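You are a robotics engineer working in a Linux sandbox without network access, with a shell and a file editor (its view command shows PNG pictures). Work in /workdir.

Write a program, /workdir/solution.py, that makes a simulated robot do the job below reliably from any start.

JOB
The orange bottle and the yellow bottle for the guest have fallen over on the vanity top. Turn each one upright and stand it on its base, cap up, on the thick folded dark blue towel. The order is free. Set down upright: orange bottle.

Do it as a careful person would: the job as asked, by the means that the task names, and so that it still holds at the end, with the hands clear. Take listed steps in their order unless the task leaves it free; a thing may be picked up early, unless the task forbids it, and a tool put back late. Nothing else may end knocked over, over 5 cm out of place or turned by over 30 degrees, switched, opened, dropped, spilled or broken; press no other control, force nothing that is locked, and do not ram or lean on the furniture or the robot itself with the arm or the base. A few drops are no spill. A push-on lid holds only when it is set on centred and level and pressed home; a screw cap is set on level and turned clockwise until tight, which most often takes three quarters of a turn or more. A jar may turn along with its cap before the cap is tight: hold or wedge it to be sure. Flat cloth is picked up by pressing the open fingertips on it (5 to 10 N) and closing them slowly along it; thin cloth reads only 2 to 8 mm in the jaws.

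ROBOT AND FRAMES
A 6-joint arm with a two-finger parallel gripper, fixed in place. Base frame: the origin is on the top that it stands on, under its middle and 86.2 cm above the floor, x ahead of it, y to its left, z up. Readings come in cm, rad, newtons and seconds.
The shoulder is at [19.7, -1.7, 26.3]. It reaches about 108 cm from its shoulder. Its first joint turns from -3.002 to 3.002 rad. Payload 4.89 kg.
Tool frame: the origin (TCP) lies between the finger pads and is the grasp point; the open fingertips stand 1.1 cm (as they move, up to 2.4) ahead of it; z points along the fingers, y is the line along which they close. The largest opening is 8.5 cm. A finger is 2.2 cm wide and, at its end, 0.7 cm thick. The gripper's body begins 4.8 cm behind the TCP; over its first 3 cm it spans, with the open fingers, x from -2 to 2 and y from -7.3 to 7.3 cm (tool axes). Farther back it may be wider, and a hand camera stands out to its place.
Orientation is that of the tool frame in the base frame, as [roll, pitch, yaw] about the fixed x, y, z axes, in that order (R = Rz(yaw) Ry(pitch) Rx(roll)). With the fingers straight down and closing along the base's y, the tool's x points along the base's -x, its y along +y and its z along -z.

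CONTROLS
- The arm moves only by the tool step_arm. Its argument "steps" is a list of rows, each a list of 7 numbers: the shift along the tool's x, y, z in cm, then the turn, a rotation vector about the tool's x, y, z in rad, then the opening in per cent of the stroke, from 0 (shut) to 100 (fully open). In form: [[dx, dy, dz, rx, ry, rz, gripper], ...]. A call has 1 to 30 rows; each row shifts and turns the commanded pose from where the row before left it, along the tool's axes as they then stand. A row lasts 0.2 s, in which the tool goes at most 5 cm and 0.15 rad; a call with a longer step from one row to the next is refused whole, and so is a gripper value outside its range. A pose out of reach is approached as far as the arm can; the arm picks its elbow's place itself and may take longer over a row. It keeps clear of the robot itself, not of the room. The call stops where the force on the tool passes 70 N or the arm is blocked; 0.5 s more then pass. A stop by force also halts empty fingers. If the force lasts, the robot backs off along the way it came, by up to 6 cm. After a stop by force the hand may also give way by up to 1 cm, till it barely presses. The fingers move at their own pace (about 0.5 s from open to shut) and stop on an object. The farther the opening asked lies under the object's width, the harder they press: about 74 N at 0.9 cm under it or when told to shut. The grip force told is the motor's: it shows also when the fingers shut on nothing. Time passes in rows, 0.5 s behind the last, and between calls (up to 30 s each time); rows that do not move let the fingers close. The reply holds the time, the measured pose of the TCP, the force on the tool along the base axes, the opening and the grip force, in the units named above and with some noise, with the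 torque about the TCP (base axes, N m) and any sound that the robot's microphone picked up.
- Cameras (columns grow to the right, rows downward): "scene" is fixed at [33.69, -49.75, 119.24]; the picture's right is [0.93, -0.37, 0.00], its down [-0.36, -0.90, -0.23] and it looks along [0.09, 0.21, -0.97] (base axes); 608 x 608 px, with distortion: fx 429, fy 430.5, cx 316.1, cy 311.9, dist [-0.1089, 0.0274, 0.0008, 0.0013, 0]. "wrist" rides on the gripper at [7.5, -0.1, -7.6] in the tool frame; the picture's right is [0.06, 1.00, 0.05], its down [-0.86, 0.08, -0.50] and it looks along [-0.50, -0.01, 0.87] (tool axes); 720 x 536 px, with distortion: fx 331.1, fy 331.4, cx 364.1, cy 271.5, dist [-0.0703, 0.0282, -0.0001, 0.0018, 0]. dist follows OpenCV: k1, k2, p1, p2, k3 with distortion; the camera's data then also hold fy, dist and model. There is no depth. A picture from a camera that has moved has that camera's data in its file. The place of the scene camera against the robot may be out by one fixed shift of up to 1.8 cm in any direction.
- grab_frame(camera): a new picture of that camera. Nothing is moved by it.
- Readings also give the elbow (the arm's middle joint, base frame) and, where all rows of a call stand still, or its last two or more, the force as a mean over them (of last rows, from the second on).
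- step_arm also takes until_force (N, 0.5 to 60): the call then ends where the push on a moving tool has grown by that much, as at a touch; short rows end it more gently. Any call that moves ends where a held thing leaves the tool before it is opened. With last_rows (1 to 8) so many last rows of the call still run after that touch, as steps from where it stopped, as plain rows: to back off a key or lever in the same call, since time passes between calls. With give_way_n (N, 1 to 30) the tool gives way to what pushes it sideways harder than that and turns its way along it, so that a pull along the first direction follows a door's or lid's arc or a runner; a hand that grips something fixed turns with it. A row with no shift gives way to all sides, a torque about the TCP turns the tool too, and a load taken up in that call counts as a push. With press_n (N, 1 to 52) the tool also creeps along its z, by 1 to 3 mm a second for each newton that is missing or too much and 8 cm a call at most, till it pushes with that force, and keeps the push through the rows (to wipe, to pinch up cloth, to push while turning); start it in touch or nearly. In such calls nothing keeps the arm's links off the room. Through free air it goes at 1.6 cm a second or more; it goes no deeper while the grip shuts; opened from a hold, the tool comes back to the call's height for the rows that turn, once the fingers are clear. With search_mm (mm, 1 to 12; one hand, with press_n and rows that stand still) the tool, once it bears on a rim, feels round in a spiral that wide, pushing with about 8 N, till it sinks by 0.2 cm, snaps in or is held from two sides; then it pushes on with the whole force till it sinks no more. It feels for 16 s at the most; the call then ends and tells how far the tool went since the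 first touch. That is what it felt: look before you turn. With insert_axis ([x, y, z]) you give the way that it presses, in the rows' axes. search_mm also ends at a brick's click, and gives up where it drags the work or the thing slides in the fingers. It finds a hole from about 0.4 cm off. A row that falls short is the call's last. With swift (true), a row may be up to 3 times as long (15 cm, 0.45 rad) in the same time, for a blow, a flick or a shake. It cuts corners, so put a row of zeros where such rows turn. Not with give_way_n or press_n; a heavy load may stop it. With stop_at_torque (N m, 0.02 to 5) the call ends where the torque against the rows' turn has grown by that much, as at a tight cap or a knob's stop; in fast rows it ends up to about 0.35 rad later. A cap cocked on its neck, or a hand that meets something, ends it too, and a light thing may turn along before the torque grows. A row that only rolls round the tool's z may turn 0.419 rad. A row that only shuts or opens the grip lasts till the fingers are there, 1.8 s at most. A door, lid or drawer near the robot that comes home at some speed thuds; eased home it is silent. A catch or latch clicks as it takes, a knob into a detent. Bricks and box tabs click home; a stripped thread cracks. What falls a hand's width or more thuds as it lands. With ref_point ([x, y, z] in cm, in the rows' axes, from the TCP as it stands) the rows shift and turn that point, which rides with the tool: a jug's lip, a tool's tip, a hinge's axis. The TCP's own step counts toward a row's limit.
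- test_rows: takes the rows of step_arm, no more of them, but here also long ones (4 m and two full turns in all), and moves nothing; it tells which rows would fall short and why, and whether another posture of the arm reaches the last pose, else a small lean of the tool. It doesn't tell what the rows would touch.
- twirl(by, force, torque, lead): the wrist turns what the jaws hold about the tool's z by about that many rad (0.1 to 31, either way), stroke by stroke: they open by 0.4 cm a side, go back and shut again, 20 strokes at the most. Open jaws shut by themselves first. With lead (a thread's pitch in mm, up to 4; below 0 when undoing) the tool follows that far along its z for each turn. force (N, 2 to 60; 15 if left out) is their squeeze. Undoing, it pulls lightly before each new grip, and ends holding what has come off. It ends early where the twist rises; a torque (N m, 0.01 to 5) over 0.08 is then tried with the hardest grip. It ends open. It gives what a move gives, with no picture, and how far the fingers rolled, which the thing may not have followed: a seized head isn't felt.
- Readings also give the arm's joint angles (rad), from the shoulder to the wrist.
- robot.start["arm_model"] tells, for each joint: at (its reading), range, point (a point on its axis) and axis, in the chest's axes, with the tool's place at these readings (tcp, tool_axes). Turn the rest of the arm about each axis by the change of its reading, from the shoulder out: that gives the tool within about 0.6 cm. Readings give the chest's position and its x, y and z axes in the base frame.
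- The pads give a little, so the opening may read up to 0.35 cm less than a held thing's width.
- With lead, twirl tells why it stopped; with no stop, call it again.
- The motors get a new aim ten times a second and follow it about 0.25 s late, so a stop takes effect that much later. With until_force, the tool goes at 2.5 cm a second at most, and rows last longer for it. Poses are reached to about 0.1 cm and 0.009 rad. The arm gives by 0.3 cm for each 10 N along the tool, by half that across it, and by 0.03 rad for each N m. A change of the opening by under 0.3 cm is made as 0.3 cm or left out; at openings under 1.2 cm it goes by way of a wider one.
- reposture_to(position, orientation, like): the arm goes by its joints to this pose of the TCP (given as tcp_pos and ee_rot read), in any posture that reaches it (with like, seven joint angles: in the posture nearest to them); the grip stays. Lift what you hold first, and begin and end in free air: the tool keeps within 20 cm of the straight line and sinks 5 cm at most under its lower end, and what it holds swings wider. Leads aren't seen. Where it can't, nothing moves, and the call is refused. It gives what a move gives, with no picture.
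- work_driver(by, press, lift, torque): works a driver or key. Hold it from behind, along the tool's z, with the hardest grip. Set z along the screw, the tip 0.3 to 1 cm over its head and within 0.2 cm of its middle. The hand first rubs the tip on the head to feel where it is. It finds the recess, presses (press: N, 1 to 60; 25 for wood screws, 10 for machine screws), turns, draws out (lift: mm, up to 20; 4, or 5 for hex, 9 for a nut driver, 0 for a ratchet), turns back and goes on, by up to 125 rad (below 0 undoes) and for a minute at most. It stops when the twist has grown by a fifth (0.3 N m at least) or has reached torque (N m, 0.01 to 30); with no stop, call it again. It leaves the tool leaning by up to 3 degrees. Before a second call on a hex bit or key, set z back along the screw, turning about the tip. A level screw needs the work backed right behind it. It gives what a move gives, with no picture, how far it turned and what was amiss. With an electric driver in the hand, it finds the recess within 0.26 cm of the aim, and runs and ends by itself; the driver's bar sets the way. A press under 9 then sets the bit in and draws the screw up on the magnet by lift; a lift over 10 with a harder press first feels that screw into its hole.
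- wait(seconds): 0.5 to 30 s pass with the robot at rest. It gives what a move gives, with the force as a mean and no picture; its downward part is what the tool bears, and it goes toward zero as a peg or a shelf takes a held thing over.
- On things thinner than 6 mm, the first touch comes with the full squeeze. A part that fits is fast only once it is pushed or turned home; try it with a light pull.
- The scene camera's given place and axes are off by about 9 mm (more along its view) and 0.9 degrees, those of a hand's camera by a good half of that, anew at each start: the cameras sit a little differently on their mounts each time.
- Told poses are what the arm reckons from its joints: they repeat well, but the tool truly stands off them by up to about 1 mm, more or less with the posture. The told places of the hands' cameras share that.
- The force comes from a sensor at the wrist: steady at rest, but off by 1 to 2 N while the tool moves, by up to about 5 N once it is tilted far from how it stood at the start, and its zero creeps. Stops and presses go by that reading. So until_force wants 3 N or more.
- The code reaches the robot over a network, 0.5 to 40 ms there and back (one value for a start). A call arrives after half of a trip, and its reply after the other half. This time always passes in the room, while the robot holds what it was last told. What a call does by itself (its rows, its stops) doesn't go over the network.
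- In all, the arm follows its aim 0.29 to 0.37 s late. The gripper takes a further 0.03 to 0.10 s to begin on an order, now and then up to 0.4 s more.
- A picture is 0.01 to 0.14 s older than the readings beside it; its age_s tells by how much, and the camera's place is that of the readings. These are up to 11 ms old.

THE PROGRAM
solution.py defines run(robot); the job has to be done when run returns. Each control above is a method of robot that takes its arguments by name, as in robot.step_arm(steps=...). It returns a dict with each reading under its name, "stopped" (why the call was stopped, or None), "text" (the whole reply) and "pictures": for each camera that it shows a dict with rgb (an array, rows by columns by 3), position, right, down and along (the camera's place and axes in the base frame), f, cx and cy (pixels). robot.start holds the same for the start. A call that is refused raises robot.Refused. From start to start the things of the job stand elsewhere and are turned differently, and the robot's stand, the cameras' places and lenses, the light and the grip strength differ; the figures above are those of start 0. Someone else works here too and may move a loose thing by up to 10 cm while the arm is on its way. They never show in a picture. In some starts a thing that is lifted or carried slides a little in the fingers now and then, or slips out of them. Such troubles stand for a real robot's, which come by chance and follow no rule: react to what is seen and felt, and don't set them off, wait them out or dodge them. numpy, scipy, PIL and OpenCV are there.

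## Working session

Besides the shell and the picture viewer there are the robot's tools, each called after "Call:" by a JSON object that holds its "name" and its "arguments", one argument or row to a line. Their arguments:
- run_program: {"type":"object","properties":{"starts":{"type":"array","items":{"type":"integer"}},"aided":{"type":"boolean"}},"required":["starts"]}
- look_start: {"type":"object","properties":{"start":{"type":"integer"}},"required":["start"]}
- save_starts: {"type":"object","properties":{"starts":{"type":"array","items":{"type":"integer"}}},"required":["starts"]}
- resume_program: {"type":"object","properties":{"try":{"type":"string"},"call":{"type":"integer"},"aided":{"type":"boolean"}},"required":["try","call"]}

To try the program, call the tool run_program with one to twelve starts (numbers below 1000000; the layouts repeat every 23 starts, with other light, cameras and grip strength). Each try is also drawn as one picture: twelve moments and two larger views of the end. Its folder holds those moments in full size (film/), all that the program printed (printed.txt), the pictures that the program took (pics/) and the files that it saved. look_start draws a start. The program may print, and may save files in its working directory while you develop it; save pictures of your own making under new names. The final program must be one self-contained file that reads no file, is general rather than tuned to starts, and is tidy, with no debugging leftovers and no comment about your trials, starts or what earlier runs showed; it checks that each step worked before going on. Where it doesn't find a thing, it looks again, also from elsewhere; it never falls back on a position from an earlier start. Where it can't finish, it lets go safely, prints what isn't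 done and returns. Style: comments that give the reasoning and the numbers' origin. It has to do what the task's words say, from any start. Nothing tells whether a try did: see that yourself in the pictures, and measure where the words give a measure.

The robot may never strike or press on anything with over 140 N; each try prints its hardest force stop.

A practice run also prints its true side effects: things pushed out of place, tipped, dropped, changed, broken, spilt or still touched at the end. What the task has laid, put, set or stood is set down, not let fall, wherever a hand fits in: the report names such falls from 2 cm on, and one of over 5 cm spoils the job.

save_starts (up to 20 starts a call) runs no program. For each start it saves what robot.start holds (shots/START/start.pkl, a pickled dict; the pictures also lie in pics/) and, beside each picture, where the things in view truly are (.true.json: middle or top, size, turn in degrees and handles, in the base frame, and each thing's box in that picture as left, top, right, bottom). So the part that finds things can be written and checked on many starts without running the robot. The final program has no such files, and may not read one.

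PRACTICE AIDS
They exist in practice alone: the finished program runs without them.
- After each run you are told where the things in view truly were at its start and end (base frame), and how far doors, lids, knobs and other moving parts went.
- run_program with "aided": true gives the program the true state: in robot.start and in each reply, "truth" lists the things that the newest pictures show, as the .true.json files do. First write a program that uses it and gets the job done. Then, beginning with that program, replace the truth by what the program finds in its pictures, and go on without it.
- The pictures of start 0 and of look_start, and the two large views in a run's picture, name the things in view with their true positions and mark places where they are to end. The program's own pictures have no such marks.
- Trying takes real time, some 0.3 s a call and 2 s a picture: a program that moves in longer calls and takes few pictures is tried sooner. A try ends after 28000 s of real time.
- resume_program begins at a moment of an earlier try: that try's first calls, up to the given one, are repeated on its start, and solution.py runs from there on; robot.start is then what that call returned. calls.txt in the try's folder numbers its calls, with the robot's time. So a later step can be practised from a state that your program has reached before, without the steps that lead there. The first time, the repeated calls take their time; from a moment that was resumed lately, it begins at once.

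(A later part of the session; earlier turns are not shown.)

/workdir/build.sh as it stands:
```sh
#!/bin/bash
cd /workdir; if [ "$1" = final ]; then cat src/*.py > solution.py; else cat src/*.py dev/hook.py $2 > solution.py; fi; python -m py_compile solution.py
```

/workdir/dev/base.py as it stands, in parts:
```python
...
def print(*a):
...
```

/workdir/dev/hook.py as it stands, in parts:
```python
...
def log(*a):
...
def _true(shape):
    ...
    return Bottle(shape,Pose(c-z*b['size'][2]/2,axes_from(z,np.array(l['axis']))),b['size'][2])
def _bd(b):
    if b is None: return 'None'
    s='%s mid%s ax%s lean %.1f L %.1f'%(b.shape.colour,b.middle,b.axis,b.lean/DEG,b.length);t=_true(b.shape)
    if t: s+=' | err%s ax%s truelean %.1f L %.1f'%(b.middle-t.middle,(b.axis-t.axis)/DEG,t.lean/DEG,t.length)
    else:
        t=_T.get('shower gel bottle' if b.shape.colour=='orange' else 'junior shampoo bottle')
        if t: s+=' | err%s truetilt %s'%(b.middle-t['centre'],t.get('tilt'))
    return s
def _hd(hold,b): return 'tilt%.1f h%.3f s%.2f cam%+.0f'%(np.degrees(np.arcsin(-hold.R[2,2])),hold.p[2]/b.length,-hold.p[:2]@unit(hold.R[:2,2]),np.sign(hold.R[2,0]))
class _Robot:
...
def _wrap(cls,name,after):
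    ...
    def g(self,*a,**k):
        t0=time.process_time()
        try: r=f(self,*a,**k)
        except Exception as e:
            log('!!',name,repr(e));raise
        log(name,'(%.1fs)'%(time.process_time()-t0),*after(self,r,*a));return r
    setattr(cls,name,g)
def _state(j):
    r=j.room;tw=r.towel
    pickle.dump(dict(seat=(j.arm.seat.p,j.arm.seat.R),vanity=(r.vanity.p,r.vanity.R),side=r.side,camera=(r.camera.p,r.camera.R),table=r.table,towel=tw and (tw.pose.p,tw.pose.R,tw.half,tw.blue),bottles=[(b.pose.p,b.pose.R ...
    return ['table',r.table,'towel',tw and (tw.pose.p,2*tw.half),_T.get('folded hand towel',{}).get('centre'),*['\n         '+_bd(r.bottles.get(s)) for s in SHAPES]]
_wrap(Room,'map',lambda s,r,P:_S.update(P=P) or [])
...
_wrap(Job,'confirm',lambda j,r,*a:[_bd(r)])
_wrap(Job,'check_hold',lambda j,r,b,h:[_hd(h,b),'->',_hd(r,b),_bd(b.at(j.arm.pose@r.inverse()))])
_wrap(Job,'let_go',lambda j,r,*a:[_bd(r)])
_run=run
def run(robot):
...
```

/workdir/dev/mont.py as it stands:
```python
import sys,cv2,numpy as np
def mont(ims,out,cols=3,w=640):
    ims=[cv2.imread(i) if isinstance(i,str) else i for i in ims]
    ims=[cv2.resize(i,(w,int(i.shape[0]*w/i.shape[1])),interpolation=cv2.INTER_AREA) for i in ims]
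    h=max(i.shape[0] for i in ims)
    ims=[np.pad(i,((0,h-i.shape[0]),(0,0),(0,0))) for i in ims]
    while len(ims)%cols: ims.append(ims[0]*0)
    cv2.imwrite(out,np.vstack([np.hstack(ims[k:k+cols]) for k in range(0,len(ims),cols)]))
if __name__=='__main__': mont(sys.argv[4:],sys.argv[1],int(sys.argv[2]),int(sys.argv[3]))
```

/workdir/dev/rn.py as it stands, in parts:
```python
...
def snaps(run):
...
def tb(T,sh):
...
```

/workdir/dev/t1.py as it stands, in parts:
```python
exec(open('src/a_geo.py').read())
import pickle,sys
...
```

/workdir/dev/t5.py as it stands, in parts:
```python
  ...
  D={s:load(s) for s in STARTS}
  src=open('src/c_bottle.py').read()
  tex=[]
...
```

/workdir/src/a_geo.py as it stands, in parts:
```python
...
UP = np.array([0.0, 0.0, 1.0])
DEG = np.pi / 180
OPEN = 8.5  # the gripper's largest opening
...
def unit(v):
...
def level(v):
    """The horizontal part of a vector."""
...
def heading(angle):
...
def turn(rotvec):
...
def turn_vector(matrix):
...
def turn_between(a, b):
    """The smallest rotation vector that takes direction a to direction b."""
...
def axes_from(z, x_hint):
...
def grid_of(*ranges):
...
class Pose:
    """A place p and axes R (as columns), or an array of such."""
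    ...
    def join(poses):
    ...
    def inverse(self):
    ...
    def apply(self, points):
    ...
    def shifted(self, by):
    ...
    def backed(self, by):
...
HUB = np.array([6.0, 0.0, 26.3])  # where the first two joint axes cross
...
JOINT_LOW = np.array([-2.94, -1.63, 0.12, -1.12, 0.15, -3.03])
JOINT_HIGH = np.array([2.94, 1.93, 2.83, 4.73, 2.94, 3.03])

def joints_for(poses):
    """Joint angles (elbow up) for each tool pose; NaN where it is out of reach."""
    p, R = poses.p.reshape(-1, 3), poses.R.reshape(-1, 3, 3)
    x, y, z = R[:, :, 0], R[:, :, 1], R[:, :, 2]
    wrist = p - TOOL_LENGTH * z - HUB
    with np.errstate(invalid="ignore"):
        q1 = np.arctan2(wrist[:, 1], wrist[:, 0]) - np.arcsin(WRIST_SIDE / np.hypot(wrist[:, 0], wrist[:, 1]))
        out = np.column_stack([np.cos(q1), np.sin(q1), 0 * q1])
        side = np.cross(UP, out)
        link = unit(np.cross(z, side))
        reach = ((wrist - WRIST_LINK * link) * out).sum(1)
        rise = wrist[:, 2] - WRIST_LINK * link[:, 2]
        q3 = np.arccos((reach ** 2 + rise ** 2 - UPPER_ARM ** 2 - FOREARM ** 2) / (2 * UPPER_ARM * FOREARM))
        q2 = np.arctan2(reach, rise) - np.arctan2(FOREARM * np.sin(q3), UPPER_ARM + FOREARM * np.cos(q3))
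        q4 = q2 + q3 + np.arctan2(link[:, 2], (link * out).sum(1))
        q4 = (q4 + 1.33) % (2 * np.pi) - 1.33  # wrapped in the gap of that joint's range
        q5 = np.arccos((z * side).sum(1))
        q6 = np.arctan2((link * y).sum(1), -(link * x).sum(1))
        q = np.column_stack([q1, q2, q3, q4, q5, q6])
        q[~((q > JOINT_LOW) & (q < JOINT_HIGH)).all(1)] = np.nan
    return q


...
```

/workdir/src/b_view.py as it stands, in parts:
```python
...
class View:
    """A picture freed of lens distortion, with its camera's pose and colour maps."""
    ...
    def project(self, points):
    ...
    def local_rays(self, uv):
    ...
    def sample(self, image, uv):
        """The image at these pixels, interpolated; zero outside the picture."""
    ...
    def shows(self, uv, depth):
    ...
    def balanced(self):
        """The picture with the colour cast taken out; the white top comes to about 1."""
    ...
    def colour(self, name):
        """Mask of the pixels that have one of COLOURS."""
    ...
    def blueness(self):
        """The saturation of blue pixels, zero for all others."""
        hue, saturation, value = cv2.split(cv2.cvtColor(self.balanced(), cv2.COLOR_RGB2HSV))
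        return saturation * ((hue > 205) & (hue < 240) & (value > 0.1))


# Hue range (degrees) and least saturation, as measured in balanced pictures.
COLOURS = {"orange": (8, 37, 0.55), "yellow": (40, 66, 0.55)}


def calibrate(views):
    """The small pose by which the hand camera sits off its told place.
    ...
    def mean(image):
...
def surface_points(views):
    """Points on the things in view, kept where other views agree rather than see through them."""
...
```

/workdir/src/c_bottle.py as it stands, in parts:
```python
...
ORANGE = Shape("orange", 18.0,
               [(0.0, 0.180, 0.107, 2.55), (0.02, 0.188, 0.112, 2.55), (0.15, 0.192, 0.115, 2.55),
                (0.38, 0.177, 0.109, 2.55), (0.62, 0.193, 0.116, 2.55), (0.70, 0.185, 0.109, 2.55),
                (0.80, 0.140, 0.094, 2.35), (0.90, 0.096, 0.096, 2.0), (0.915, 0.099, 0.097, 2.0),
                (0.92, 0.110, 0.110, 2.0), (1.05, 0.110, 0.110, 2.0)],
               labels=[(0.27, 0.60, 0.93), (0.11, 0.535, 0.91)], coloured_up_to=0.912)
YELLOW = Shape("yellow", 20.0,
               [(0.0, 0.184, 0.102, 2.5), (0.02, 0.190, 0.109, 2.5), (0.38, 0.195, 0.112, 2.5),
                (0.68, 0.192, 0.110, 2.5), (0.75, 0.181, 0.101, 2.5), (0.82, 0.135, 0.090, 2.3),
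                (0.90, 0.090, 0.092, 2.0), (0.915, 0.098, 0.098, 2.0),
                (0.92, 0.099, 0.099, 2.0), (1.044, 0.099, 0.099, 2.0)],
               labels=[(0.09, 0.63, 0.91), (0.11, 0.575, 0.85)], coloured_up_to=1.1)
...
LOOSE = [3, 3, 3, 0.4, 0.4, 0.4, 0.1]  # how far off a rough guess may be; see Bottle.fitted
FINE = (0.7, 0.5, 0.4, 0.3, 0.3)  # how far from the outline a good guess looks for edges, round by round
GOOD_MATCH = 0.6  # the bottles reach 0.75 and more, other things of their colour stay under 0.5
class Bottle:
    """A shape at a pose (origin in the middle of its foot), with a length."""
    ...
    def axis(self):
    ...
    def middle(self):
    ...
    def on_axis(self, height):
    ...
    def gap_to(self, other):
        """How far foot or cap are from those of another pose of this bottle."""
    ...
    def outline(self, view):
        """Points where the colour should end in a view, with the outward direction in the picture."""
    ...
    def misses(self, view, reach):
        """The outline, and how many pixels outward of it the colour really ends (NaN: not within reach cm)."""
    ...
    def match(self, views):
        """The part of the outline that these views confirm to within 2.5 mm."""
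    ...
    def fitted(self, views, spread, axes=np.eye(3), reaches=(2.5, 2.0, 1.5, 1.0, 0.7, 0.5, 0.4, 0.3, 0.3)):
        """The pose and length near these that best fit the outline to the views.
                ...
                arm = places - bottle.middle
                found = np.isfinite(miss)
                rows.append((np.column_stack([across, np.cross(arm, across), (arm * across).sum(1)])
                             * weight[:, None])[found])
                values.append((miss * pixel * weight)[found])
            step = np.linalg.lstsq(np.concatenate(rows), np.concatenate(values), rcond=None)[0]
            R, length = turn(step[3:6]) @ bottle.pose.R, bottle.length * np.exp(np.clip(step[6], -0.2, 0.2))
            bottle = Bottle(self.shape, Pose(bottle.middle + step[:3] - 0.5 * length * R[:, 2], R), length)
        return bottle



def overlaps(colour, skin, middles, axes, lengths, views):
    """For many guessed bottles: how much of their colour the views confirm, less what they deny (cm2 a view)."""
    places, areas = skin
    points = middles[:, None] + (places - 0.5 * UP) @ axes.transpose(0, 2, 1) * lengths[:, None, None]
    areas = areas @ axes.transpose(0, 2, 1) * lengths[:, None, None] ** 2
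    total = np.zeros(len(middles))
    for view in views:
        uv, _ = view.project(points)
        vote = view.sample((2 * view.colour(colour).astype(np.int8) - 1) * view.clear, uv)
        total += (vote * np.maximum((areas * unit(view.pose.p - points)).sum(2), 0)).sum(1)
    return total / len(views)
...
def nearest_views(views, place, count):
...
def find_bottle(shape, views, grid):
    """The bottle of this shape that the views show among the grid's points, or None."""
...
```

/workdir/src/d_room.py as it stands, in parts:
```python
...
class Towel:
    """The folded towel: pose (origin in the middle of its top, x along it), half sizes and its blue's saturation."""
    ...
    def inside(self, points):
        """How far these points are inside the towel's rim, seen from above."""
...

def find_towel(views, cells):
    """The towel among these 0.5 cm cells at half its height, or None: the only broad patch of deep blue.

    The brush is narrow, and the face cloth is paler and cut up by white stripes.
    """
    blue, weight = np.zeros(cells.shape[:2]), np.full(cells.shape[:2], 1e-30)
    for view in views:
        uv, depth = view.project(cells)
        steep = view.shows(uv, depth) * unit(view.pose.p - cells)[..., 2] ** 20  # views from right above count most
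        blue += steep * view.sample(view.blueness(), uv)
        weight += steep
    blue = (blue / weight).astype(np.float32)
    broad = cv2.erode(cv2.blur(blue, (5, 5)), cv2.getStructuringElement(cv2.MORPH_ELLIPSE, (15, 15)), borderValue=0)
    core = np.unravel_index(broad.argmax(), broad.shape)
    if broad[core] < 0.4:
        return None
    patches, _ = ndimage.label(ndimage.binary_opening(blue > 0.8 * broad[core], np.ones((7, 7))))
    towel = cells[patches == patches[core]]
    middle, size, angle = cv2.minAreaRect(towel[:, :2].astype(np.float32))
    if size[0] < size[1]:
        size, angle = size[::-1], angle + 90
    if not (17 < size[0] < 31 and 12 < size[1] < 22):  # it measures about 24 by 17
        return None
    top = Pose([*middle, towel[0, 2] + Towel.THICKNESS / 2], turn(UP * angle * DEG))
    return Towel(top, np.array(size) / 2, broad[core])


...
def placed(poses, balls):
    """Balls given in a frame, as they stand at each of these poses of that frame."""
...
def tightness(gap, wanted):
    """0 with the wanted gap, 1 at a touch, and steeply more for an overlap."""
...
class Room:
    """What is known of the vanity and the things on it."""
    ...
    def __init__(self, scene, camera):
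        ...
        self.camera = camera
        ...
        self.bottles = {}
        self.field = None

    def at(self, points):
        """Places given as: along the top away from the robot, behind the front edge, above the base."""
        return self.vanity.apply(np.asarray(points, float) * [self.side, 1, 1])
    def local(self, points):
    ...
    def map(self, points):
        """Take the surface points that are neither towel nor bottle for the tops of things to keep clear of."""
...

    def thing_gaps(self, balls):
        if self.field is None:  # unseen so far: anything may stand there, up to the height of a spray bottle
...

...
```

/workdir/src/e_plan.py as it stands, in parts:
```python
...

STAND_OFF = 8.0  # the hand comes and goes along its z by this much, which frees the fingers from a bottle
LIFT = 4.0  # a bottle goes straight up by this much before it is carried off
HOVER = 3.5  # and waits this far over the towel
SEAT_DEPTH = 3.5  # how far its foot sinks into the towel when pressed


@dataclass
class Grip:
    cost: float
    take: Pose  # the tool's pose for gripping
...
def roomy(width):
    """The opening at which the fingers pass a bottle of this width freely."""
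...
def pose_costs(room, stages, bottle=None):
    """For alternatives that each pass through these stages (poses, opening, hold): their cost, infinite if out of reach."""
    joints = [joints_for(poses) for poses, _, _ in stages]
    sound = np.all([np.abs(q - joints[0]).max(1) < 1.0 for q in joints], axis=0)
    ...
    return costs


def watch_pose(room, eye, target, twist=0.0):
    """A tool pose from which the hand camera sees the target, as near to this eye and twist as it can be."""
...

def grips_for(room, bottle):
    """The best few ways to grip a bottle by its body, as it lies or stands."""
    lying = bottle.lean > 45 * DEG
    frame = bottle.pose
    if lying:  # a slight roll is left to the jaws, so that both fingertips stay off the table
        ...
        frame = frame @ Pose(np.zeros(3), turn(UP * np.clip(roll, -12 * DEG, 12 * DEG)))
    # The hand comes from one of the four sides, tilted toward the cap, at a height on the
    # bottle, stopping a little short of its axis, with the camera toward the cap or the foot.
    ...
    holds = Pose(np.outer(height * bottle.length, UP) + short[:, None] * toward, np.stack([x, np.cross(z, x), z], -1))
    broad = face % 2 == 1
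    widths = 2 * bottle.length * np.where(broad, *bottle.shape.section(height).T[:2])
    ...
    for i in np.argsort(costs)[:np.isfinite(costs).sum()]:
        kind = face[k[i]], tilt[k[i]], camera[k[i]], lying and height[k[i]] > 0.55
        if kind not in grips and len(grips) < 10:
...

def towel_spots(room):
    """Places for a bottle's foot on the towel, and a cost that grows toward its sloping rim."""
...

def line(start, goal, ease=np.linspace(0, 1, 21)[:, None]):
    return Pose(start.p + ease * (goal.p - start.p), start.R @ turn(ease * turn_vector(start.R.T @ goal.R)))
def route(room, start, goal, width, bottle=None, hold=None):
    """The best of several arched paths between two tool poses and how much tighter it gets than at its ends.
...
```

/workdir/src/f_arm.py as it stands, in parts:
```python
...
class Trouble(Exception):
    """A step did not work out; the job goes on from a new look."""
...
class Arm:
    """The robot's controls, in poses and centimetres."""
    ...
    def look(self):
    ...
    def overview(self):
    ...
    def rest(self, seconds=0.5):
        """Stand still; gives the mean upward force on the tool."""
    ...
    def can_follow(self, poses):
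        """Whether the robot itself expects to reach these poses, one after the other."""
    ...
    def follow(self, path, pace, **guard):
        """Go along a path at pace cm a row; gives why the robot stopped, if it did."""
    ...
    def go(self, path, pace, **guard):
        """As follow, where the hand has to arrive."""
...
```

```bash
cd /workdir; sed -n 46,52p runs/028_start17/log.txt | cut -c1-170; cat dev/data.py | head -20; cat > dev/t20.py <<'E'
exec(open('dev/rn.py').read())
ims=[]
for run,n,sh in (('028_start1',13,ORANGE),('028_start1',14,ORANGE),('028_start1',18,YELLOW),('028_start1',20,YELLOW),('028_start6',13,ORANGE),('028_start17',12,ORANGE)):
    get,_=snaps(run);v=get(n);b=tb(v.T,sh);im=v.rgb.copy();im[~v.clear]//=2
    if b is not None:
        for p in b.outline(v)[1]: cv2.circle(im,tuple(int(x) for x in p),3,(0,255,0),-1)
    ims.append(cv2.resize(im,None,fx=.55,fy=.55,interpolation=cv2.INTER_AREA))
cv2.imwrite('tmp/a.png',np.vstack([np.hstack(ims[:3]),np.hstack(ims[3:])])[...,::-1])
E
python dev/t20.py
```

```text
  62.9     #40 step_arm 7  [62.52, 17.97, 7.25] F [-0.2, -0.1, 1.6] w 2.47 53.20 q [ 0.07  0.56  2.03  2.79  1.56 -0.05] s90 j0 
  63.9     #41 wait 0 {'seconds': 0.5} [62.52, 17.97, 7.25] F [-0.1, 0.01, 1.81] w 2.47 53.00 q [ 0.07  0.56  2.03  2.79  1.56 -0.05] s90 j0 
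  63.9 !! check_hold Trouble('the orange bottle has slipped out of the fingers')
  63.9 Traceback (most recent call last):
  File "solution.py", line 1427, in run
    try: _run(_Robot(robot))
         ~~~~^^^^^^^^^^^^^^^
import glob,pickle,sys,time
for f in sorted(glob.glob('/workdir/src/[a-e]_*.py')): exec(compile(open(f).read(),f,'exec'))
sys.path.insert(0,'/workdir/dev')
from mont import mont
np.set_printoptions(precision=2,suppress=True,linewidth=170)
STARTS=[0,6,8,9,15,17,21,1]
def load(s,cal=True):
    d=f'/workdir/runs/009_start{s}'
    st=pickle.load(open(d+'/start.pkl','rb'))
    c=st['pictures']['wrist']; P=Pose(st['tcp_pos'],Rotation.from_euler('xyz',st['ee_rot']).as_matrix())
    mount=P.inverse()@View(c).pose
    W=[];S=[View(st['pictures']['scene'])];T={t['name']:t for t in st['truth']};ALL={}
    for f in sorted(glob.glob(d+'/snap*.pkl')):
        r=pickle.load(open(f,'rb'))
        for t in r['truth']: T[t['name']]=t; ALL[t['name'],round(t['centre'][0]/4),round(t['centre'][1]/4)]=t
        if 'wrist' in f:
            c=r['pictures']['wrist']; W.append(View(c,View(c).pose@mount.inverse(),8.5))
        else: S.append(View(r['pictures']['scene']))
    T['all']=list(ALL.values())
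    if cal:
```

View /workdir/tmp/a.png

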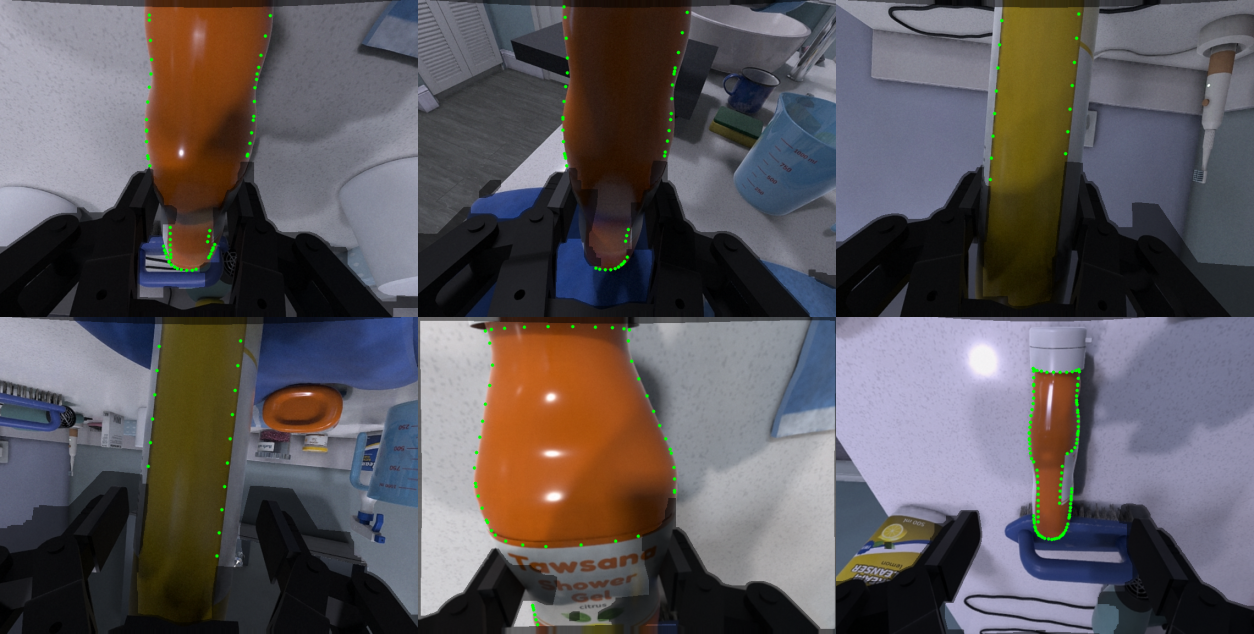

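```bash
cd /workdir && cat > dev/sub.py <<'E'
def sub(f,a,b):
    f='/workdir/'+f;s=open(f).read(); assert s.count(a)==1,(f,s.count(a),a); open(f,'w').write(s.replace(a,b,1))
def cut(f,a,z,b):
    "replace from the start of a up to (not including) z"
    f='/workdir/'+f;s=open(f).read(); i=s.index(a); j=s.index(z,i) if z else len(s); open(f,'w').write(s[:i]+b+s[j:])
E
python - <<'E'
exec(open('dev/sub.py').read())
sub('src/a_geo.py','''def joints_for(poses):
    """Joint angles (elbow up) for each tool pose; NaN where it is out of reach."""''','''def joints_for(poses, spare=0.0):
    """Joint angles (elbow up) for each tool pose; NaN where a joint has not that much of its range to spare."""''')
sub('src/a_geo.py','q[~((q > JOINT_LOW) & (q < JOINT_HIGH)).all(1)] = np.nan','q[~((q > JOINT_LOW + spare) & (q < JOINT_HIGH - spare)).all(1)] = np.nan')
sub('src/c_bottle.py','''        return bottle



def overlaps''','''        return bottle

    def traced(self, view):
        """This bottle, outlined by just the edges that this view shows, so that even a small move of it is seen."""
        _, uv, depth, outward, miss = self.misses(view, 0.4)
        places = view.pose.apply(view.local_rays(uv + miss[:, None] * outward) * depth[:, None])
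        marks = np.stack([(places - self.pose.p) / self.length, unit(view.pose.p - places),
                          outward @ view.pose.R.T[:2]], axis=1)
        shape = copy.copy(self.shape)
        shape.coloured, shape.borders = np.zeros_like(shape.coloured), marks[np.isfinite(miss)] @ self.pose.R
        return Bottle(shape, self.pose, self.length)


def overlaps''')
cut('src/d_room.py','def find_towel','    broad = cv2.erode','''def from_above(views, cells, measure):
    """What measure(view) shows at these cells, going mostly by the views from right above them."""
    total, weight = np.zeros(cells.shape[:2]), np.full(cells.shape[:2], 1e-30)
    for view in views:
        uv, depth = view.project(cells)
        steep = view.shows(uv, depth) * unit(view.pose.p - cells)[..., 2] ** 20
        total += steep * view.sample(measure(view), uv)
        weight += steep
    return (total / weight).astype(np.float32)


def find_towel(views, cells):
    """The towel among these 0.5 cm cells at half its height, or None: the only broad patch of deep blue.

    The brush is narrow, and the face cloth is paler and cut up by white stripes.
    """
    blue = from_above(views, cells, View.blueness)
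''')
sub('src/b_view.py','''        return saturation * ((hue > 205) & (hue < 240) & (value > 0.1))
''','''        return saturation * ((hue > 205) & (hue < 240) & (value > 0.1))

    def whiteness(self):
        """Mask of the pixels that may be the bare top, lit or in shade."""
        _, saturation, value = cv2.split(cv2.cvtColor(self.balanced(), cv2.COLOR_RGB2HSV))
        return cv2.erode(((saturation < 0.2) & (value > 0.4)).astype(np.uint8), np.ones((3, 3), np.uint8))
''')
sub('src/d_room.py','''        self.field = None

''','''        self.field = None
        self.bare = np.zeros((0, 4))  # places on the bare top, each with its distance to the nearest thing or edge

''')
sub('src/d_room.py','''    def thing_gaps(''','''    def map_bare(self, views, cells):
        """Note which of these 0.5 cm cells on the top are bare, or will be once a bottle is lifted off them."""
        bare = from_above(views, cells, View.whiteness) > 0.6
        for bottle in self.bottles.values():
            balls = placed(bottle.pose, bottle.balls())
            if bottle.middle[2] < self.table + 0.25 * bottle.length:
                bare |= (cdist(cells.reshape(-1, 3)[:, :2], balls[:, :2]) - balls[:, 3]).min(1).reshape(bare.shape) < 2
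        bare &= self.local(cells)[..., 1] > 2
        free = 0.5 * ndimage.distance_transform_edt(np.pad(bare, 1))[1:-1, 1:-1]
        spots = np.dstack([cells, free])[::4, ::4].reshape(-1, 4)
        elsewhere = cdist(self.bare[:, :3], spots[:, :3]).min(1) > 2
        self.bare = np.concatenate([self.bare[elsewhere], spots[spots[:, 3] > 4]])

    def thing_gaps(''')
cut('src/e_plan.py','STAND_OFF =','@dataclass','''STAND_OFF = 8.0  # the hand comes and goes along its z by this much, which frees the fingers from a bottle
LIFT = 4.0  # a bottle goes straight up by this much before it is carried off
HOVER = 5.5  # and arrives this far over its place, which allows for a slide of 2 to 3 cm in the fingers
SINK = 2.6  # how far a bottle sinks into the towel by its weight, as measured by touch
LEAN = 3.5 * DEG  # the first bottle is stood with this much lean, so that it can only settle against the second
PLAY = 0.15  # the gap at which the second is let down beside the first


''')
sub('src/e_plan.py','joints = [joints_for(poses) for poses, _, _ in stages]','joints = [joints_for(poses, 0.04) for poses, _, _ in stages]')
sub('src/e_plan.py','''def grips_for(room, bottle):
    """The best few ways to grip a bottle by its body, as it lies or stands."""
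    lying = bottle.lean > 45 * DEG
''','''def holds_for(bottle, face, tilt, height, short, camera):
    """The tool's poses in a bottle's frame, for arrays of these choices.

    The hand comes from one of the four sides (0 and 2: it then grips the flat
    faces), tilted toward the cap, at a height on the bottle, stopping a little
    short of its axis, with the camera toward the cap (1) or the foot (-1).
    """
    toward, cos, sin = heading(face * 90 * DEG), np.cos(tilt)[:, None], np.sin(tilt)[:, None]
    z, x = -cos * toward - sin * UP, camera[:, None] * (cos * UP - sin * toward)
    return Pose(np.outer(height * bottle.length, UP) + short[:, None] * toward, np.stack([x, np.cross(z, x), z], -1))


def grips_for(room, bottle, faces=(0, 1, 2, 3)):
    """The best few ways to grip a bottle by its body, as it lies or stands."""
    lying = bottle.lean > 45 * DEG
''')
cut('src/e_plan.py','    # The hand comes from one of the four sides, tilted','    broad = face','''    face, tilt, height, short, camera = grid_of(faces, np.arange(0, 56, 5) * DEG, (0.42, 0.48, 0.54, 0.6),
                                                (0.0, 0.4, 0.8, 1.2, 1.6), (1, -1)).reshape(-1, 5).T
    holds = holds_for(bottle, face, tilt, height, short, camera)
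''')
sub('src/e_plan.py',"kind = face[k[i]], tilt[k[i]], camera[k[i]], lying and height[k[i]] > 0.55","kind = face[k[i]], round(tilt[k[i]] / DEG) // 10, camera[k[i]]")
cut('src/e_plan.py','def towel_spots','def line(','''def stand_costs(room, bottle, grip, stands):
    """What it costs to bring the gripped bottle to each of these standing poses, and to leave it there."""
    tools = stands @ grip.hold
    return pose_costs(room, [(tools.shifted(-UP), roomy(grip.width), None),
                             (tools.shifted((SINK + HOVER) * UP), grip.width, grip.hold),
                             (tools.backed(STAND_OFF), roomy(grip.width), None)], bottle)


def ranked(room, bottle, options):
    """From (grip, standing poses, further costs), the (cost, grip, standing pose) within reach, the best first."""
    plans = []
    for grip, stands, costs in options:
        costs = costs + grip.cost + stand_costs(room, bottle, grip, stands)
        plans += [(costs[k], grip, stands[k]) for k in np.argsort(costs)[:12] if np.isfinite(costs[k])]
    return sorted(plans, key=lambda plan: plan[0])


def plans_for_top(room, bottle, grips):
    """Ways to stand a bottle on the bare top nearby, turned so that it can then be taken by its flat faces."""
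    spots, free = room.bare[:, :3], room.bare[:, 3]
    spot_costs = tightness(free - 3.5, 3.0) + 0.01 * np.linalg.norm(level(spots - bottle.on_axis(0.42)), axis=1)
    spot_costs += 0.03 * np.maximum(np.abs(np.linalg.norm(level(spots - HUB), axis=1) - 55) - 15, 0)  # easy reach
    chosen = []
    for k in np.argsort(spot_costs):
        if len(chosen) < 8 and np.all(np.linalg.norm(spots[chosen] - spots[k], axis=1) > 5):
            chosen.append(k)
    yaws = turn(np.outer(np.arange(0, 360, 12) * DEG, UP))
    stands = Pose.join([Pose(spots[chosen, None], yaws)])
    next_holds = holds_for(bottle, *grid_of((0, 2), [30 * DEG], [0.54], [0.8], (1, -1)).reshape(-1, 5).T)
    next_costs = np.min([pose_costs(room, [(stands @ hold, OPEN, None), ((stands @ hold).backed(STAND_OFF), OPEN, None)],
                                    bottle) for hold in next_holds], axis=0)
    return ranked(room, bottle, [(grip, stands, np.repeat(spot_costs[chosen], len(yaws)) + next_costs) for grip in grips])


def facing(grip, ways):
    """The axes of an upright bottle for which the gripping hand is on the side of each of these headings."""
    return turn(np.outer(ways - np.arctan2(*-grip.hold.R[1::-1, 2]), UP))


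def plans_for_second(room, bottle, grips, first, side):
    """Ways to stand a bottle with its narrow edge at that side of the first one, the hand on its far side."""
    askew = np.arange(-24, 25, 8) * DEG
    options = []
    for grip in grips:
        stands = Pose.join([beside(first, side, bottle, R) for R in facing(grip, np.arctan2(side[1], side[0]) + askew)])
        options.append((grip, stands, (askew / (30 * DEG)) ** 2))
    return ranked(room, bottle, options)


def plans_for_first(room, bottle, second):
    """Ways to stand the first bottle on the towel, leaning toward a place to which the second can be brought."""
    grips, second_grips = grips_for(room, bottle, (0, 2)), grips_for(room, second, (0, 2))
    if not second_grips:
        return []
    u, v, way = grid_of(np.arange(-4, 5, 2), (-2, 0, 2), np.arange(0, 360, 12) * DEG).reshape(-1, 3).T
    middles = room.towel.pose.apply(np.column_stack([u, v, -SINK + 0 * u]))
    apart = (0.12 * bottle.length + 0.2 * second.length + 1) * heading(way)  # half a thickness, half a width, the lean
    feet, second_feet = middles - apart / 2, middles + apart / 2
    costs = 3 * tightness(room.towel.inside(feet) - 3, 5.0) + 3 * tightness(room.towel.inside(second_feet) - 3, 5.0)
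    then = copy.copy(room)
    then.bottles = {}
    costs += np.min([grip.cost + stand_costs(then, second, grip, Pose(second_feet, facing(grip, way)))
                     for grip in second_grips], axis=0)
    leaning = turn(LEAN * np.cross(UP, heading(way)))
    return ranked(room, bottle, [(grip, Pose(feet, leaning @ facing(grip, way + hand)), costs)
                                 for grip in grips for hand in (90 * DEG, -90 * DEG)])


def beside(first, side, bottle, axes, rise=0.0):
    """The pose with these axes in which a bottle just clears that side of the first one, its foot higher by rise."""
    own, theirs = bottle.at(Pose(np.zeros(3), axes)).points(), first.points() - first.pose.p
    own_heights, their_heights = own[:, :, 2].mean(1) + rise, theirs[:, :, 2].mean(1)
    lid = 0.4 * (their_heights > 0.9 * first.length)  # the lid's hinge and thumb tab stand out
    distance = ((theirs @ side).max(1) + lid
                + np.interp(their_heights, own_heights, (own @ -side).max(1), left=-9, right=-9)).max()
    # Its edge is to meet the middle of the first one's shoulder.
    ring = own[len(own) // 2]
    aside = level(first.on_axis(0.65) - first.pose.p - ring[np.argmin(ring @ side)])
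    return Pose(first.pose.p + rise * UP + aside + (distance + PLAY - aside @ side) * side, axes)


''')
E
cat > src/g_job.py <<'E'


# --------------------------------------------------------------------- job

SHAPES = (ORANGE, YELLOW)  # the smaller one first: it is to rest against the larger
PRESS = 20.0  # packs the soft towel into a level seat
UPRIGHT = 9 * DEG  # a bottle that leans more than this does not count as standing


@dataclass
class Load:
    """The bottle in the jaws."""
    bottle: Bottle
    trace: Bottle  # its edges as the hand camera saw them when the jaws had shut
    hold: Pose  # the tool's pose in its frame
    width: float
    weight: float = 0.0


class Job:
    def __init__(self, robot):
        self.arm = Arm(robot)
        self.room = Room(self.arm.overview(), self.arm.told_camera)
        self.sights = {}  # for each shape, the views in which it was last found
        self.load = None
        self.calibrated = False

    # Moving and looking

    def travel(self, goal):
        load = (self.load.bottle, self.load.hold) if self.load else ()
        path, tighter = route(self.room, self.arm.pose, goal, self.arm.width, *load)
        if tighter > 6:
            raise Trouble("there is no clear way for the hand")
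        self.arm.go(path, 3.0 if load else 4.5)
        self.arm.rest()

    def slide(self, goal, pace, **guard):
        self.arm.go(line(self.arm.pose, goal), pace, **guard)

    def watch(self, eye, target, twist=0.0):
        self.travel(watch_pose(self.room, eye, target, twist))
        return self.arm.look()

    def survey(self, offset=0.0):
        """Look over the whole top within reach, and map it."""
        room, arm = self.room, self.arm
        # The camera zigzags, so that no straight edge runs along all of its steps, and the hand twists.
        zigzag = (0, -7, 7, 0, -7, 7, 0, -7, 7, -1)
        twists = (0.8, 0.5, 0.1, -0.3, -0.6, -0.6, -0.3, 0.1, 0.3, 0.0)
        stops = [([26 + 58 * part, 12 + 12 * part + aside + offset, 52], [14 + 84 * part, 24 + 8 * part, 10 * part], twist)
                 for part, aside, twist in zip(np.linspace(0, 1, len(zigzag)), zigzag, twists)]
        views = [self.watch(room.at(eye), room.at(target), twist) for eye, target, twist in reversed(stops)]
        if not self.calibrated:
            arm.seat, self.calibrated = calibrate(views), True
            room.camera = arm.told_camera @ arm.seat
            for view in views:
                view.pose = view.told @ arm.seat
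        points = surface_points(views)
        low = points[np.abs(points[:, 2]) < 2.5, 2]
        if len(low):
            room.table = np.percentile(low, 25)  # the rest are on the face cloth and the cords
        self.study(views, (-8, 122), (-6, room.MIRROR))
        room.map(points)

    def look_round(self, place):
        """Look at what is near a place, from three sides."""
        target = level(place) + UP * max(place[2], 8)
        first = np.arctan2(*(self.arm.pose.p - place)[1::-1])
        views = [self.watch(target + 15 * heading(first + k * 120 * DEG) + 36 * UP, target) for k in range(3)]
        x, y, _ = self.room.local(place)
        self.study(views, (x - 24, x + 24), (max(y - 24, -6), min(y + 24, self.room.MIRROR)))

    def study(self, views, along, across):
        """Find towel and bottles in this part of the top; what was there and is not found is forgotten."""
        room = self.room

        def cells(step, heights):
            return room.at(grid_of(np.arange(*along, step), np.arange(*across, step), room.table + np.array(heights)))

        def covered(place, margin):
            x, y, _ = room.local(place)
            return along[0] + margin < x < along[1] - margin and across[0] < y < across[1] - margin

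        if room.towel is None or covered(room.towel.pose.p, 14):
            room.towel = find_towel(views, cells(0.5, [Towel.THICKNESS / 2])[:, :, 0])
        for shape in SHAPES:
            if shape not in room.bottles or covered(room.bottles[shape].middle, 0):
                room.bottles.pop(shape, None)
                bottle = find_bottle(shape, views, cells(1.5, np.arange(1, 32, 1.5)))
                if bottle:
                    room.bottles[shape], self.sights[shape] = bottle, nearest_views(views, bottle.middle, 4)
        room.map_bare(views, cells(0.5, [0.0])[:, :, 0])

    def stands(self, shape):
        """Whether this bottle was last seen upright on the towel."""
        bottle, towel = self.room.bottles.get(shape), self.room.towel
        return bool(bottle and towel and bottle.lean < UPRIGHT and towel.inside(bottle.pose.p) > 2.5
                    and bottle.pose.p[2] < towel.pose.p[2] + 1)

    # Taking a bottle

    def choose(self, bottle, plans):
        """The first of these grips and standing poses for which the robot confirms the whole way."""
        room = self.room
        for _, grip, stand in plans[:40]:
            there, tighter = route(room, self.arm.pose, grip.take.backed(STAND_OFF), OPEN)
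            down = stand @ grip.hold
            carry, tighter_held = route(room, grip.take.shifted(LIFT * UP), down.shifted((SINK + HOVER) * UP),
                                        grip.width, bottle, grip.hold)
            if max(tighter, tighter_held) < 3 and self.arm.can_follow(
                    Pose.join([there[10::10], grip.take, carry[::5], down.shifted(-UP), down.backed(STAND_OFF)])):
                return grip, stand
        raise Trouble(f"no way was found to move the {bottle.shape.colour} bottle")

    def confirm(self, bottle):
        """The bottle as a new, close picture and the earlier ones show it; it has to be where it was."""
        view = self.arm.look()
        views = [view] + self.sights[bottle.shape]
        seen = bottle.fitted(views, LOOSE, reaches=(1.5, 1.0) + FINE)
        if seen.gap_to(bottle) > 2.0 or seen.match([view]) < GOOD_MATCH:
            raise Trouble(f"the {bottle.shape.colour} bottle is not where it was")
        self.room.bottles[bottle.shape] = seen
        return seen

    def take(self, bottle, grip):
        """Grip the bottle and lift it."""
        arm = self.arm
        self.travel(grip.take.backed(STAND_OFF))
        seen = self.confirm(bottle)
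        change = seen.pose @ bottle.pose.inverse()
        place = change.apply(grip.take.p)
        place[2] = max(place[2], min(grip.take.p[2] - 0.2, self.room.table + 3))
        take = Pose(place, turn(UP * turn_vector(change.R)) @ grip.take.R)
        arm.go(Pose.join([line(arm.pose, take.backed(STAND_OFF - 1)), line(take.backed(STAND_OFF - 1), take)]),
               0.5, until_force=7)
        empty = arm.rest()
        self.close_on(seen)
        self.slide(arm.pose.shifted(LIFT * UP), 1.2)
        self.load.weight = empty - arm.rest()
        self.check_hold()

    def close_on(self, bottle):
        """Shut the jaws on a bottle, which they centre and turn square."""
        arm = self.arm
        arm.grip(0)
        tool, pose = arm.pose, bottle.pose
        if bottle.lean < 3 * DEG:  # it stands on a flat foot, straighter than pictures can tell
            pose = Pose(bottle.middle - 0.5 * bottle.length * UP, axes_from(UP, pose.R[:, 0]))
        height = pose.inverse().apply(tool.p)[2]
        across = pose.R.T @ tool.R[:, 1]
        k = np.abs(across[:2]).argmax()
        width = 2 * bottle.length * bottle.shape.section(height / bottle.length)[k]
        if abs(arm.width - width) > 0.8:
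            raise Trouble(f"the jaws shut to {arm.width:.1f} cm on a bottle of {width:.1f} cm")
        R = turn(turn_between(np.sign(across[k]) * pose.R[:, k], tool.R[:, 1])) @ pose.R
        gripped = tool.apply(tool.inverse().apply(pose.apply(height * UP)) * [1, 0, 1])
        held = bottle.at(Pose(gripped - height * R[:, 2], R))
        self.load = Load(held, held.traced(arm.look()), held.pose.inverse() @ tool, arm.width)

    def follow_trace(self, play):
        """The bottle between the fingers as the hand camera shows it now; it may have moved by play across the jaws."""
        view, tool, load = self.arm.look(), self.arm.pose, self.load
        expected = load.trace.at(tool @ load.hold.inverse())
        seen = expected.fitted([view], [play, 1, 1, 0.1, play / 10, play / 5, 1e-4],
                               axes_from(expected.axis, tool.R[:, 1]), reaches=(1.5, 1.0, 1.0) + FINE)
        return load.bottle.at(seen.pose)

    def check_hold(self):
        """Make sure that the bottle is still held, and note how it sits in the fingers."""
        load = self.load
        if self.arm.width < 0.8 * load.width or load.weight < 1.5:  # the bottles weigh 3 to 7 N
            self.load = None
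            raise Trouble(f"the {load.bottle.shape.colour} bottle has slipped out of the fingers")
        load.bottle = self.follow_trace(0.05)
        load.hold = load.bottle.pose.inverse() @ self.arm.pose

    # Standing it up

    def carry(self, pose):
        """Bring the held bottle to this pose, however it may slide in the fingers."""
        for _ in range(4):
            self.travel(pose @ self.load.hold)
            self.check_hold()
            if self.load.bottle.gap_to(self.load.bottle.at(pose)) < 0.4:
                break

    def withdraw(self, bottle):
        self.room.bottles[bottle.shape], self.load = bottle, None
        self.slide(self.arm.pose.backed(STAND_OFF), 1.2)
        self.arm.grip(OPEN)
        self.sights[bottle.shape] = [self.arm.look()]

    def set_on_top(self, stand):
        """Stand the held bottle on the hard top."""
        arm, load = self.arm, self.load
        self.carry(stand.shifted(HOVER * UP))
        if not any(arm.follow(line(arm.pose, stand.shifted(height * UP) @ load.hold), pace, until_force=load.weight + 2)
                   for height, pace in ((1.2, 0.5), (-2.0, 0.12))):
            raise Trouble("the bottle found nothing to stand on")
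        foot = arm.pose @ load.hold.inverse()
        for opening in (arm.width + 0.5, OPEN):
            arm.grip(opening)
            arm.rest()
        self.withdraw(load.bottle.at(Pose(foot.p, axes_from(UP, foot.R[:, 0]))))

    def seat(self, way_down):
        """Press the bottle into the towel along these poses, then ease off until the towel bears just its weight."""
        arm, load = self.arm, self.load
        free = arm.rest()
        arm.follow(Pose.join([arm.pose, way_down @ load.hold]), 0.4, until_force=PRESS)
        push = arm.rest() - free
        for _ in range(8):
            if abs(push - load.weight) < 0.4:
                break
            # The push doubles with each 0.35 cm or so.
            ease = np.clip(0.5 * np.log(max(push, 1) / load.weight), -0.4, 0.7)
            self.slide(arm.pose.shifted(ease * UP), 0.2)
            push = arm.rest() - free

    def let_go(self):
        """Open the jaws by stages, so that the bottle comes to rest while they still steady it."""
        arm, width = self.arm, self.arm.width
        for opening in (width + 0.4, width + 1.0, roomy(width)):
            arm.grip(opening)
            arm.rest(1.5)
            bottle = self.follow_trace((opening - width) / 2)
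        return bottle

    def stand_on_top(self, shape):
        bottle = self.room.bottles[shape]
        grip, stand = self.choose(bottle, plans_for_top(self.room, bottle, grips_for(self.room, bottle)))
        self.take(bottle, grip)
        self.set_on_top(stand)

    def stand_first(self, shape, second):
        bottle = self.room.bottles[shape]
        grip, stand = self.choose(bottle, plans_for_first(self.room, bottle, self.room.bottles[second]))
        self.take(bottle, grip)
        over = stand.shifted((SINK + HOVER) * UP)
        self.carry(over)
        self.seat(line(over, stand.shifted(-3 * UP)))
        self.withdraw(self.let_go())

    def stand_second(self, shape, first):
        bottle, first = self.room.bottles[shape], self.room.bottles[first]
        side = unit(level(first.pose.R[:, 1]))
        side *= np.sign(side @ first.axis)
        plans = plans_for_second(self.room, bottle, grips_for(self.room, bottle, (0, 2)), first, side)
        grip, stand = self.choose(bottle, plans)
        self.take(bottle, grip)
        bottle = self.load.bottle
        way_down = Pose.join([beside(first, side, bottle, stand.R, rise) for rise in np.linspace(SINK + HOVER, 0, 9)])
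        self.carry(way_down[0].shifted(5 * side))
        self.slide(way_down[0] @ self.load.hold, 1.0)
        self.check_hold()
        self.seat(Pose.join([way_down, way_down[-1].shifted(-3 * UP)]))
        self.withdraw(self.let_go())

    def do(self):
        self.survey()
        self.stand_on_top(ORANGE)
        self.stand_first(ORANGE, YELLOW)
        self.stand_second(YELLOW, ORANGE)
        self.look_round(self.room.towel.pose.p)


def run(robot):
    Job(robot).do()
E
python - <<'E'
exec(open('/workdir/dev/sub.py').read())
cut('dev/hook.py',"_wrap(Job,'check_hold'","_run=run","""_wrap(Job,'follow_trace',lambda j,r,*a:[_hd(r.pose.inverse()@j.arm.pose,r),_bd(r)])
_wrap(Job,'close_on',lambda j,r,*a:[len(j.load.trace.shape.borders),_hd(j.load.hold,j.load.bottle),_bd(j.load.bottle)])
for _n in('stand_on_top','stand_first','stand_second'): _wrap(Job,_n,lambda j,r,*a:['DONE'])
""")
cut('dev/hook.py',"def _bd(b):","def _hd(","""def _f(v,d=1): return '('+','.join('%.*f'%(d,x) for x in v)+')'
def _bd(b):
    if b is None: return 'None'
    s='%s%s lean %.1f L %.1f'%(b.shape.colour[0],_f(b.middle,0),b.lean/DEG,b.length);t=_true(b.shape);R=b.pose.R
    if t: s+=' | err%s ax%s yaw%.0f true%s L %.1f'%(_f((b.middle-t.middle)@R),_f(((b.axis-t.axis)@R)[:2]/DEG),np.degrees(np.arctan((t.pose.R[:,0]@R[:,1])/(t.pose.R[:,0]@R[:,0]))),_f((t.axis@axes_from(UP,R[:,0]+1e-6))[:2]/DEG) if t.lean<.5 else '%.0f'%(t.lean/DEG),t.length)
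    else:
        t=_T.get('shower gel bottle' if b.shape.colour=='orange' else 'junior shampoo bottle')
        if t: s+=' | err%s truetilt %s'%(_f((b.middle-t['centre'])@R),t.get('tilt'))
    return s
""")
sub('dev/hook.py',"P=_S.get('P'))","bare=r.bare,P=_S.get('P'))")
sub('dev/hook.py',"tw and (tw.pose.p,2*tw.half)","tw and _f(tw.pose.p)+_f(2*tw.half)")
sub('dev/hook.py',"log(name,'(%.1fs)'%(time.process_time()-t0),","log(name,*['(%.0fs)'%(time.process_time()-t0)]*(time.process_time()-t0>1.5),")
E
./build.sh dev; cat > dev/t21.py <<'E'
exec(open('dev/rn.py').read())
def getroom(run):
    d=pickle.load(open(sorted(glob.glob('runs/%s/room*.pkl'%run))[0],'rb'))
    r=Room.__new__(Room);r.vanity=Pose(*d['vanity']);r.side=d['side'];r.camera=Pose(*d['camera']);r.table=d['table'];t=d['towel'];r.towel=Towel(Pose(*t[:2]),*t[2:])
    r.bottles={sh:Bottle(sh,Pose(*b[:2]),b[2]) for sh,b in zip((ORANGE,YELLOW),d['bottles'])};r.map(d['P'])
    if 'bare' in d: r.bare=d['bare']
    else:
        get,_=snaps(run);r.bare=np.zeros((0,4));r.map_bare([get(n) for n in range(2,12)],r.at(grid_of(np.arange(-8,122,.5),np.arange(-6,55,.5),[r.table]))[:,:,0])
    return r
def gd(g,b): return 'c%.2f tilt%.0f h%.2f s%.1f cam%+.0f w%.1f'%(g.cost,np.degrees(np.arcsin(-g.hold.R[2,2])),g.hold.p[2]/b.length,np.linalg.norm(g.hold.p[:2]),np.sign(g.hold.R[2,0]),g.width)
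if __name__=='__main__':
  for run in sys.argv[1:]:
    r=getroom(run);O,Y=r.bottles[ORANGE],r.bottles[YELLOW];t0=time.time();print(run,len(r.bare))
    def show(n,pl,b):
        global t0
        c,g,st=pl[0];print('  ',n,'%.2f'%c,gd(g,b),'uv',r.towel.pose.inverse().apply(st.p)[:2].round(1),'moved %.0f'%np.linalg.norm(level(st.p-b.middle)),joints_for(st@g.hold)[0].round(1),'t %.1f'%(time.time()-t0));t0=time.time();r.bottles[b.shape]=b.at(st);return b.at(st)
    O=show('top',plans_for_top(r,O,grips_for(r,O)),O)
    O=show('1st',plans_for_first(r,O,Y),O)
    show('2nd',plans_for_second(r,Y,grips_for(r,Y,(0,2)),O,unit(level(O.axis))),Y)
E
python dev/t21.py 028_start{1,6,9,14,17} 010_start15
```

```text
028_start1 404
   top 0.02 c0.01 tilt10 h0.42 s0.0 cam+1 w3.9 uv [ -4.8 -27.4] moved 1 [-0.3  0.9  1.6  1.3  0.5  0.4] t 0.6
   1st 0.54 c0.01 tilt10 h0.54 s0.0 cam+1 w4.1 uv [-3.6  0.1] moved 28 [ 0.   0.8  1.7  1.1  2.1 -0. ] t 1.8
   2nd 7.38 c0.20 tilt25 h0.54 s0.8 cam-1 w4.5 uv [ 3.2 -0.2] moved 64 [0.6 0.4 2.5 2.6 2.7 2. ] t 0.2
028_start6 428
   top 0.10 c0.09 tilt10 h0.42 s0.4 cam+1 w6.4 uv [-24.   -5.9] moved 1 [-0.4  1.2  0.9  0.8  1.   0.1] t 0.6
   1st 1.23 c0.11 tilt25 h0.60 s0.4 cam+1 w4.1 uv [3.4 1.3] moved 28 [-0.8  0.4  2.2  1.5  1.1  0.3] t 1.6
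   2nd 7.80 c0.44 tilt40 h0.60 s1.2 cam-1 w4.5 uv [-3.  -1.2] moved 65 [-0.1  0.5  1.8  1.5  1.9  2.9] t 0.2
028_start9 328
   top 0.06 c0.03 tilt10 h0.42 s0.0 cam+1 w4.1 uv [-23.9 -15.1] moved 3 [-0.5  1.   1.5  1.2  0.6  0.3] t 0.5
   1st 1.11 c0.03 tilt15 h0.54 s0.4 cam+1 w4.2 uv [3.3 1.6] moved 32 [-0.9  0.5  2.1  1.4  1.2  0.2] t 1.7
   2nd 7.83 c0.53 tilt40 h0.60 s1.2 cam-1 w4.6 uv [-3.  -1.6] moved 64 [-0.1  0.5  1.9  1.5  1.9  2.8] t 0.2
028_start14 535
   top 0.12 c0.11 tilt10 h0.42 s0.4 cam+1 w6.4 uv [ 10.  -20.4] moved 2 [-0.3  1.   1.5  1.1  0.7  0.2] t 0.6
   1st 0.41 c0.13 tilt30 h0.54 s0.8 cam+1 w4.1 uv [-3.4  1.1] moved 25 [-0.3  0.6  1.9  1.4  1.6  0.1] t 1.4
   2nd 7.26 c0.05 tilt15 h0.54 s0.4 cam-1 w4.5 uv [ 3.1 -0.9] moved 67 [0.4 0.6 2.  1.5 2.5 2.8] t 0.2
028_start17 408
   top 0.09 c0.00 tilt20 h0.42 s0.0 cam+1 w3.2 uv [ -7.1 -22. ] moved 5 [-0.2  1.   1.4  1.2  1.   0.2] t 0.7
   1st 0.81 c0.00 tilt25 h0.54 s0.0 cam+1 w3.3 uv [-2.8  1.4] moved 24 [-0.1  0.6  1.9  1.5  2.1 -0.2] t 1.9
   2nd 5.53 c0.12 tilt30 h0.60 s0.4 cam-1 w3.9 uv [ 2.5 -1.3] moved 61 [0.3 0.5 2.6 3.3 2.6 1.4] t 0.3
010_start15 506
   top 0.18 c0.17 tilt40 h0.42 s0.4 cam-1 w6.3 uv [23.9 26.7] moved 1 [-0.2  0.7  2.2  2.8  2.4  1.5] t 0.6
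   1st 0.35 c0.03 tilt20 h0.54 s0.4 cam+1 w4.0 uv [-3.2  1.6] moved 37 [-0.5  1.   1.6  3.4  0.5  2.4] t 1.5
   2nd 7.24 c0.09 tilt20 h0.54 s0.4 cam-1 w4.4 uv [ 2.9 -1.3] moved 73 [0.1 1.  1.6 3.8 2.3 0.3] t 0.5
```

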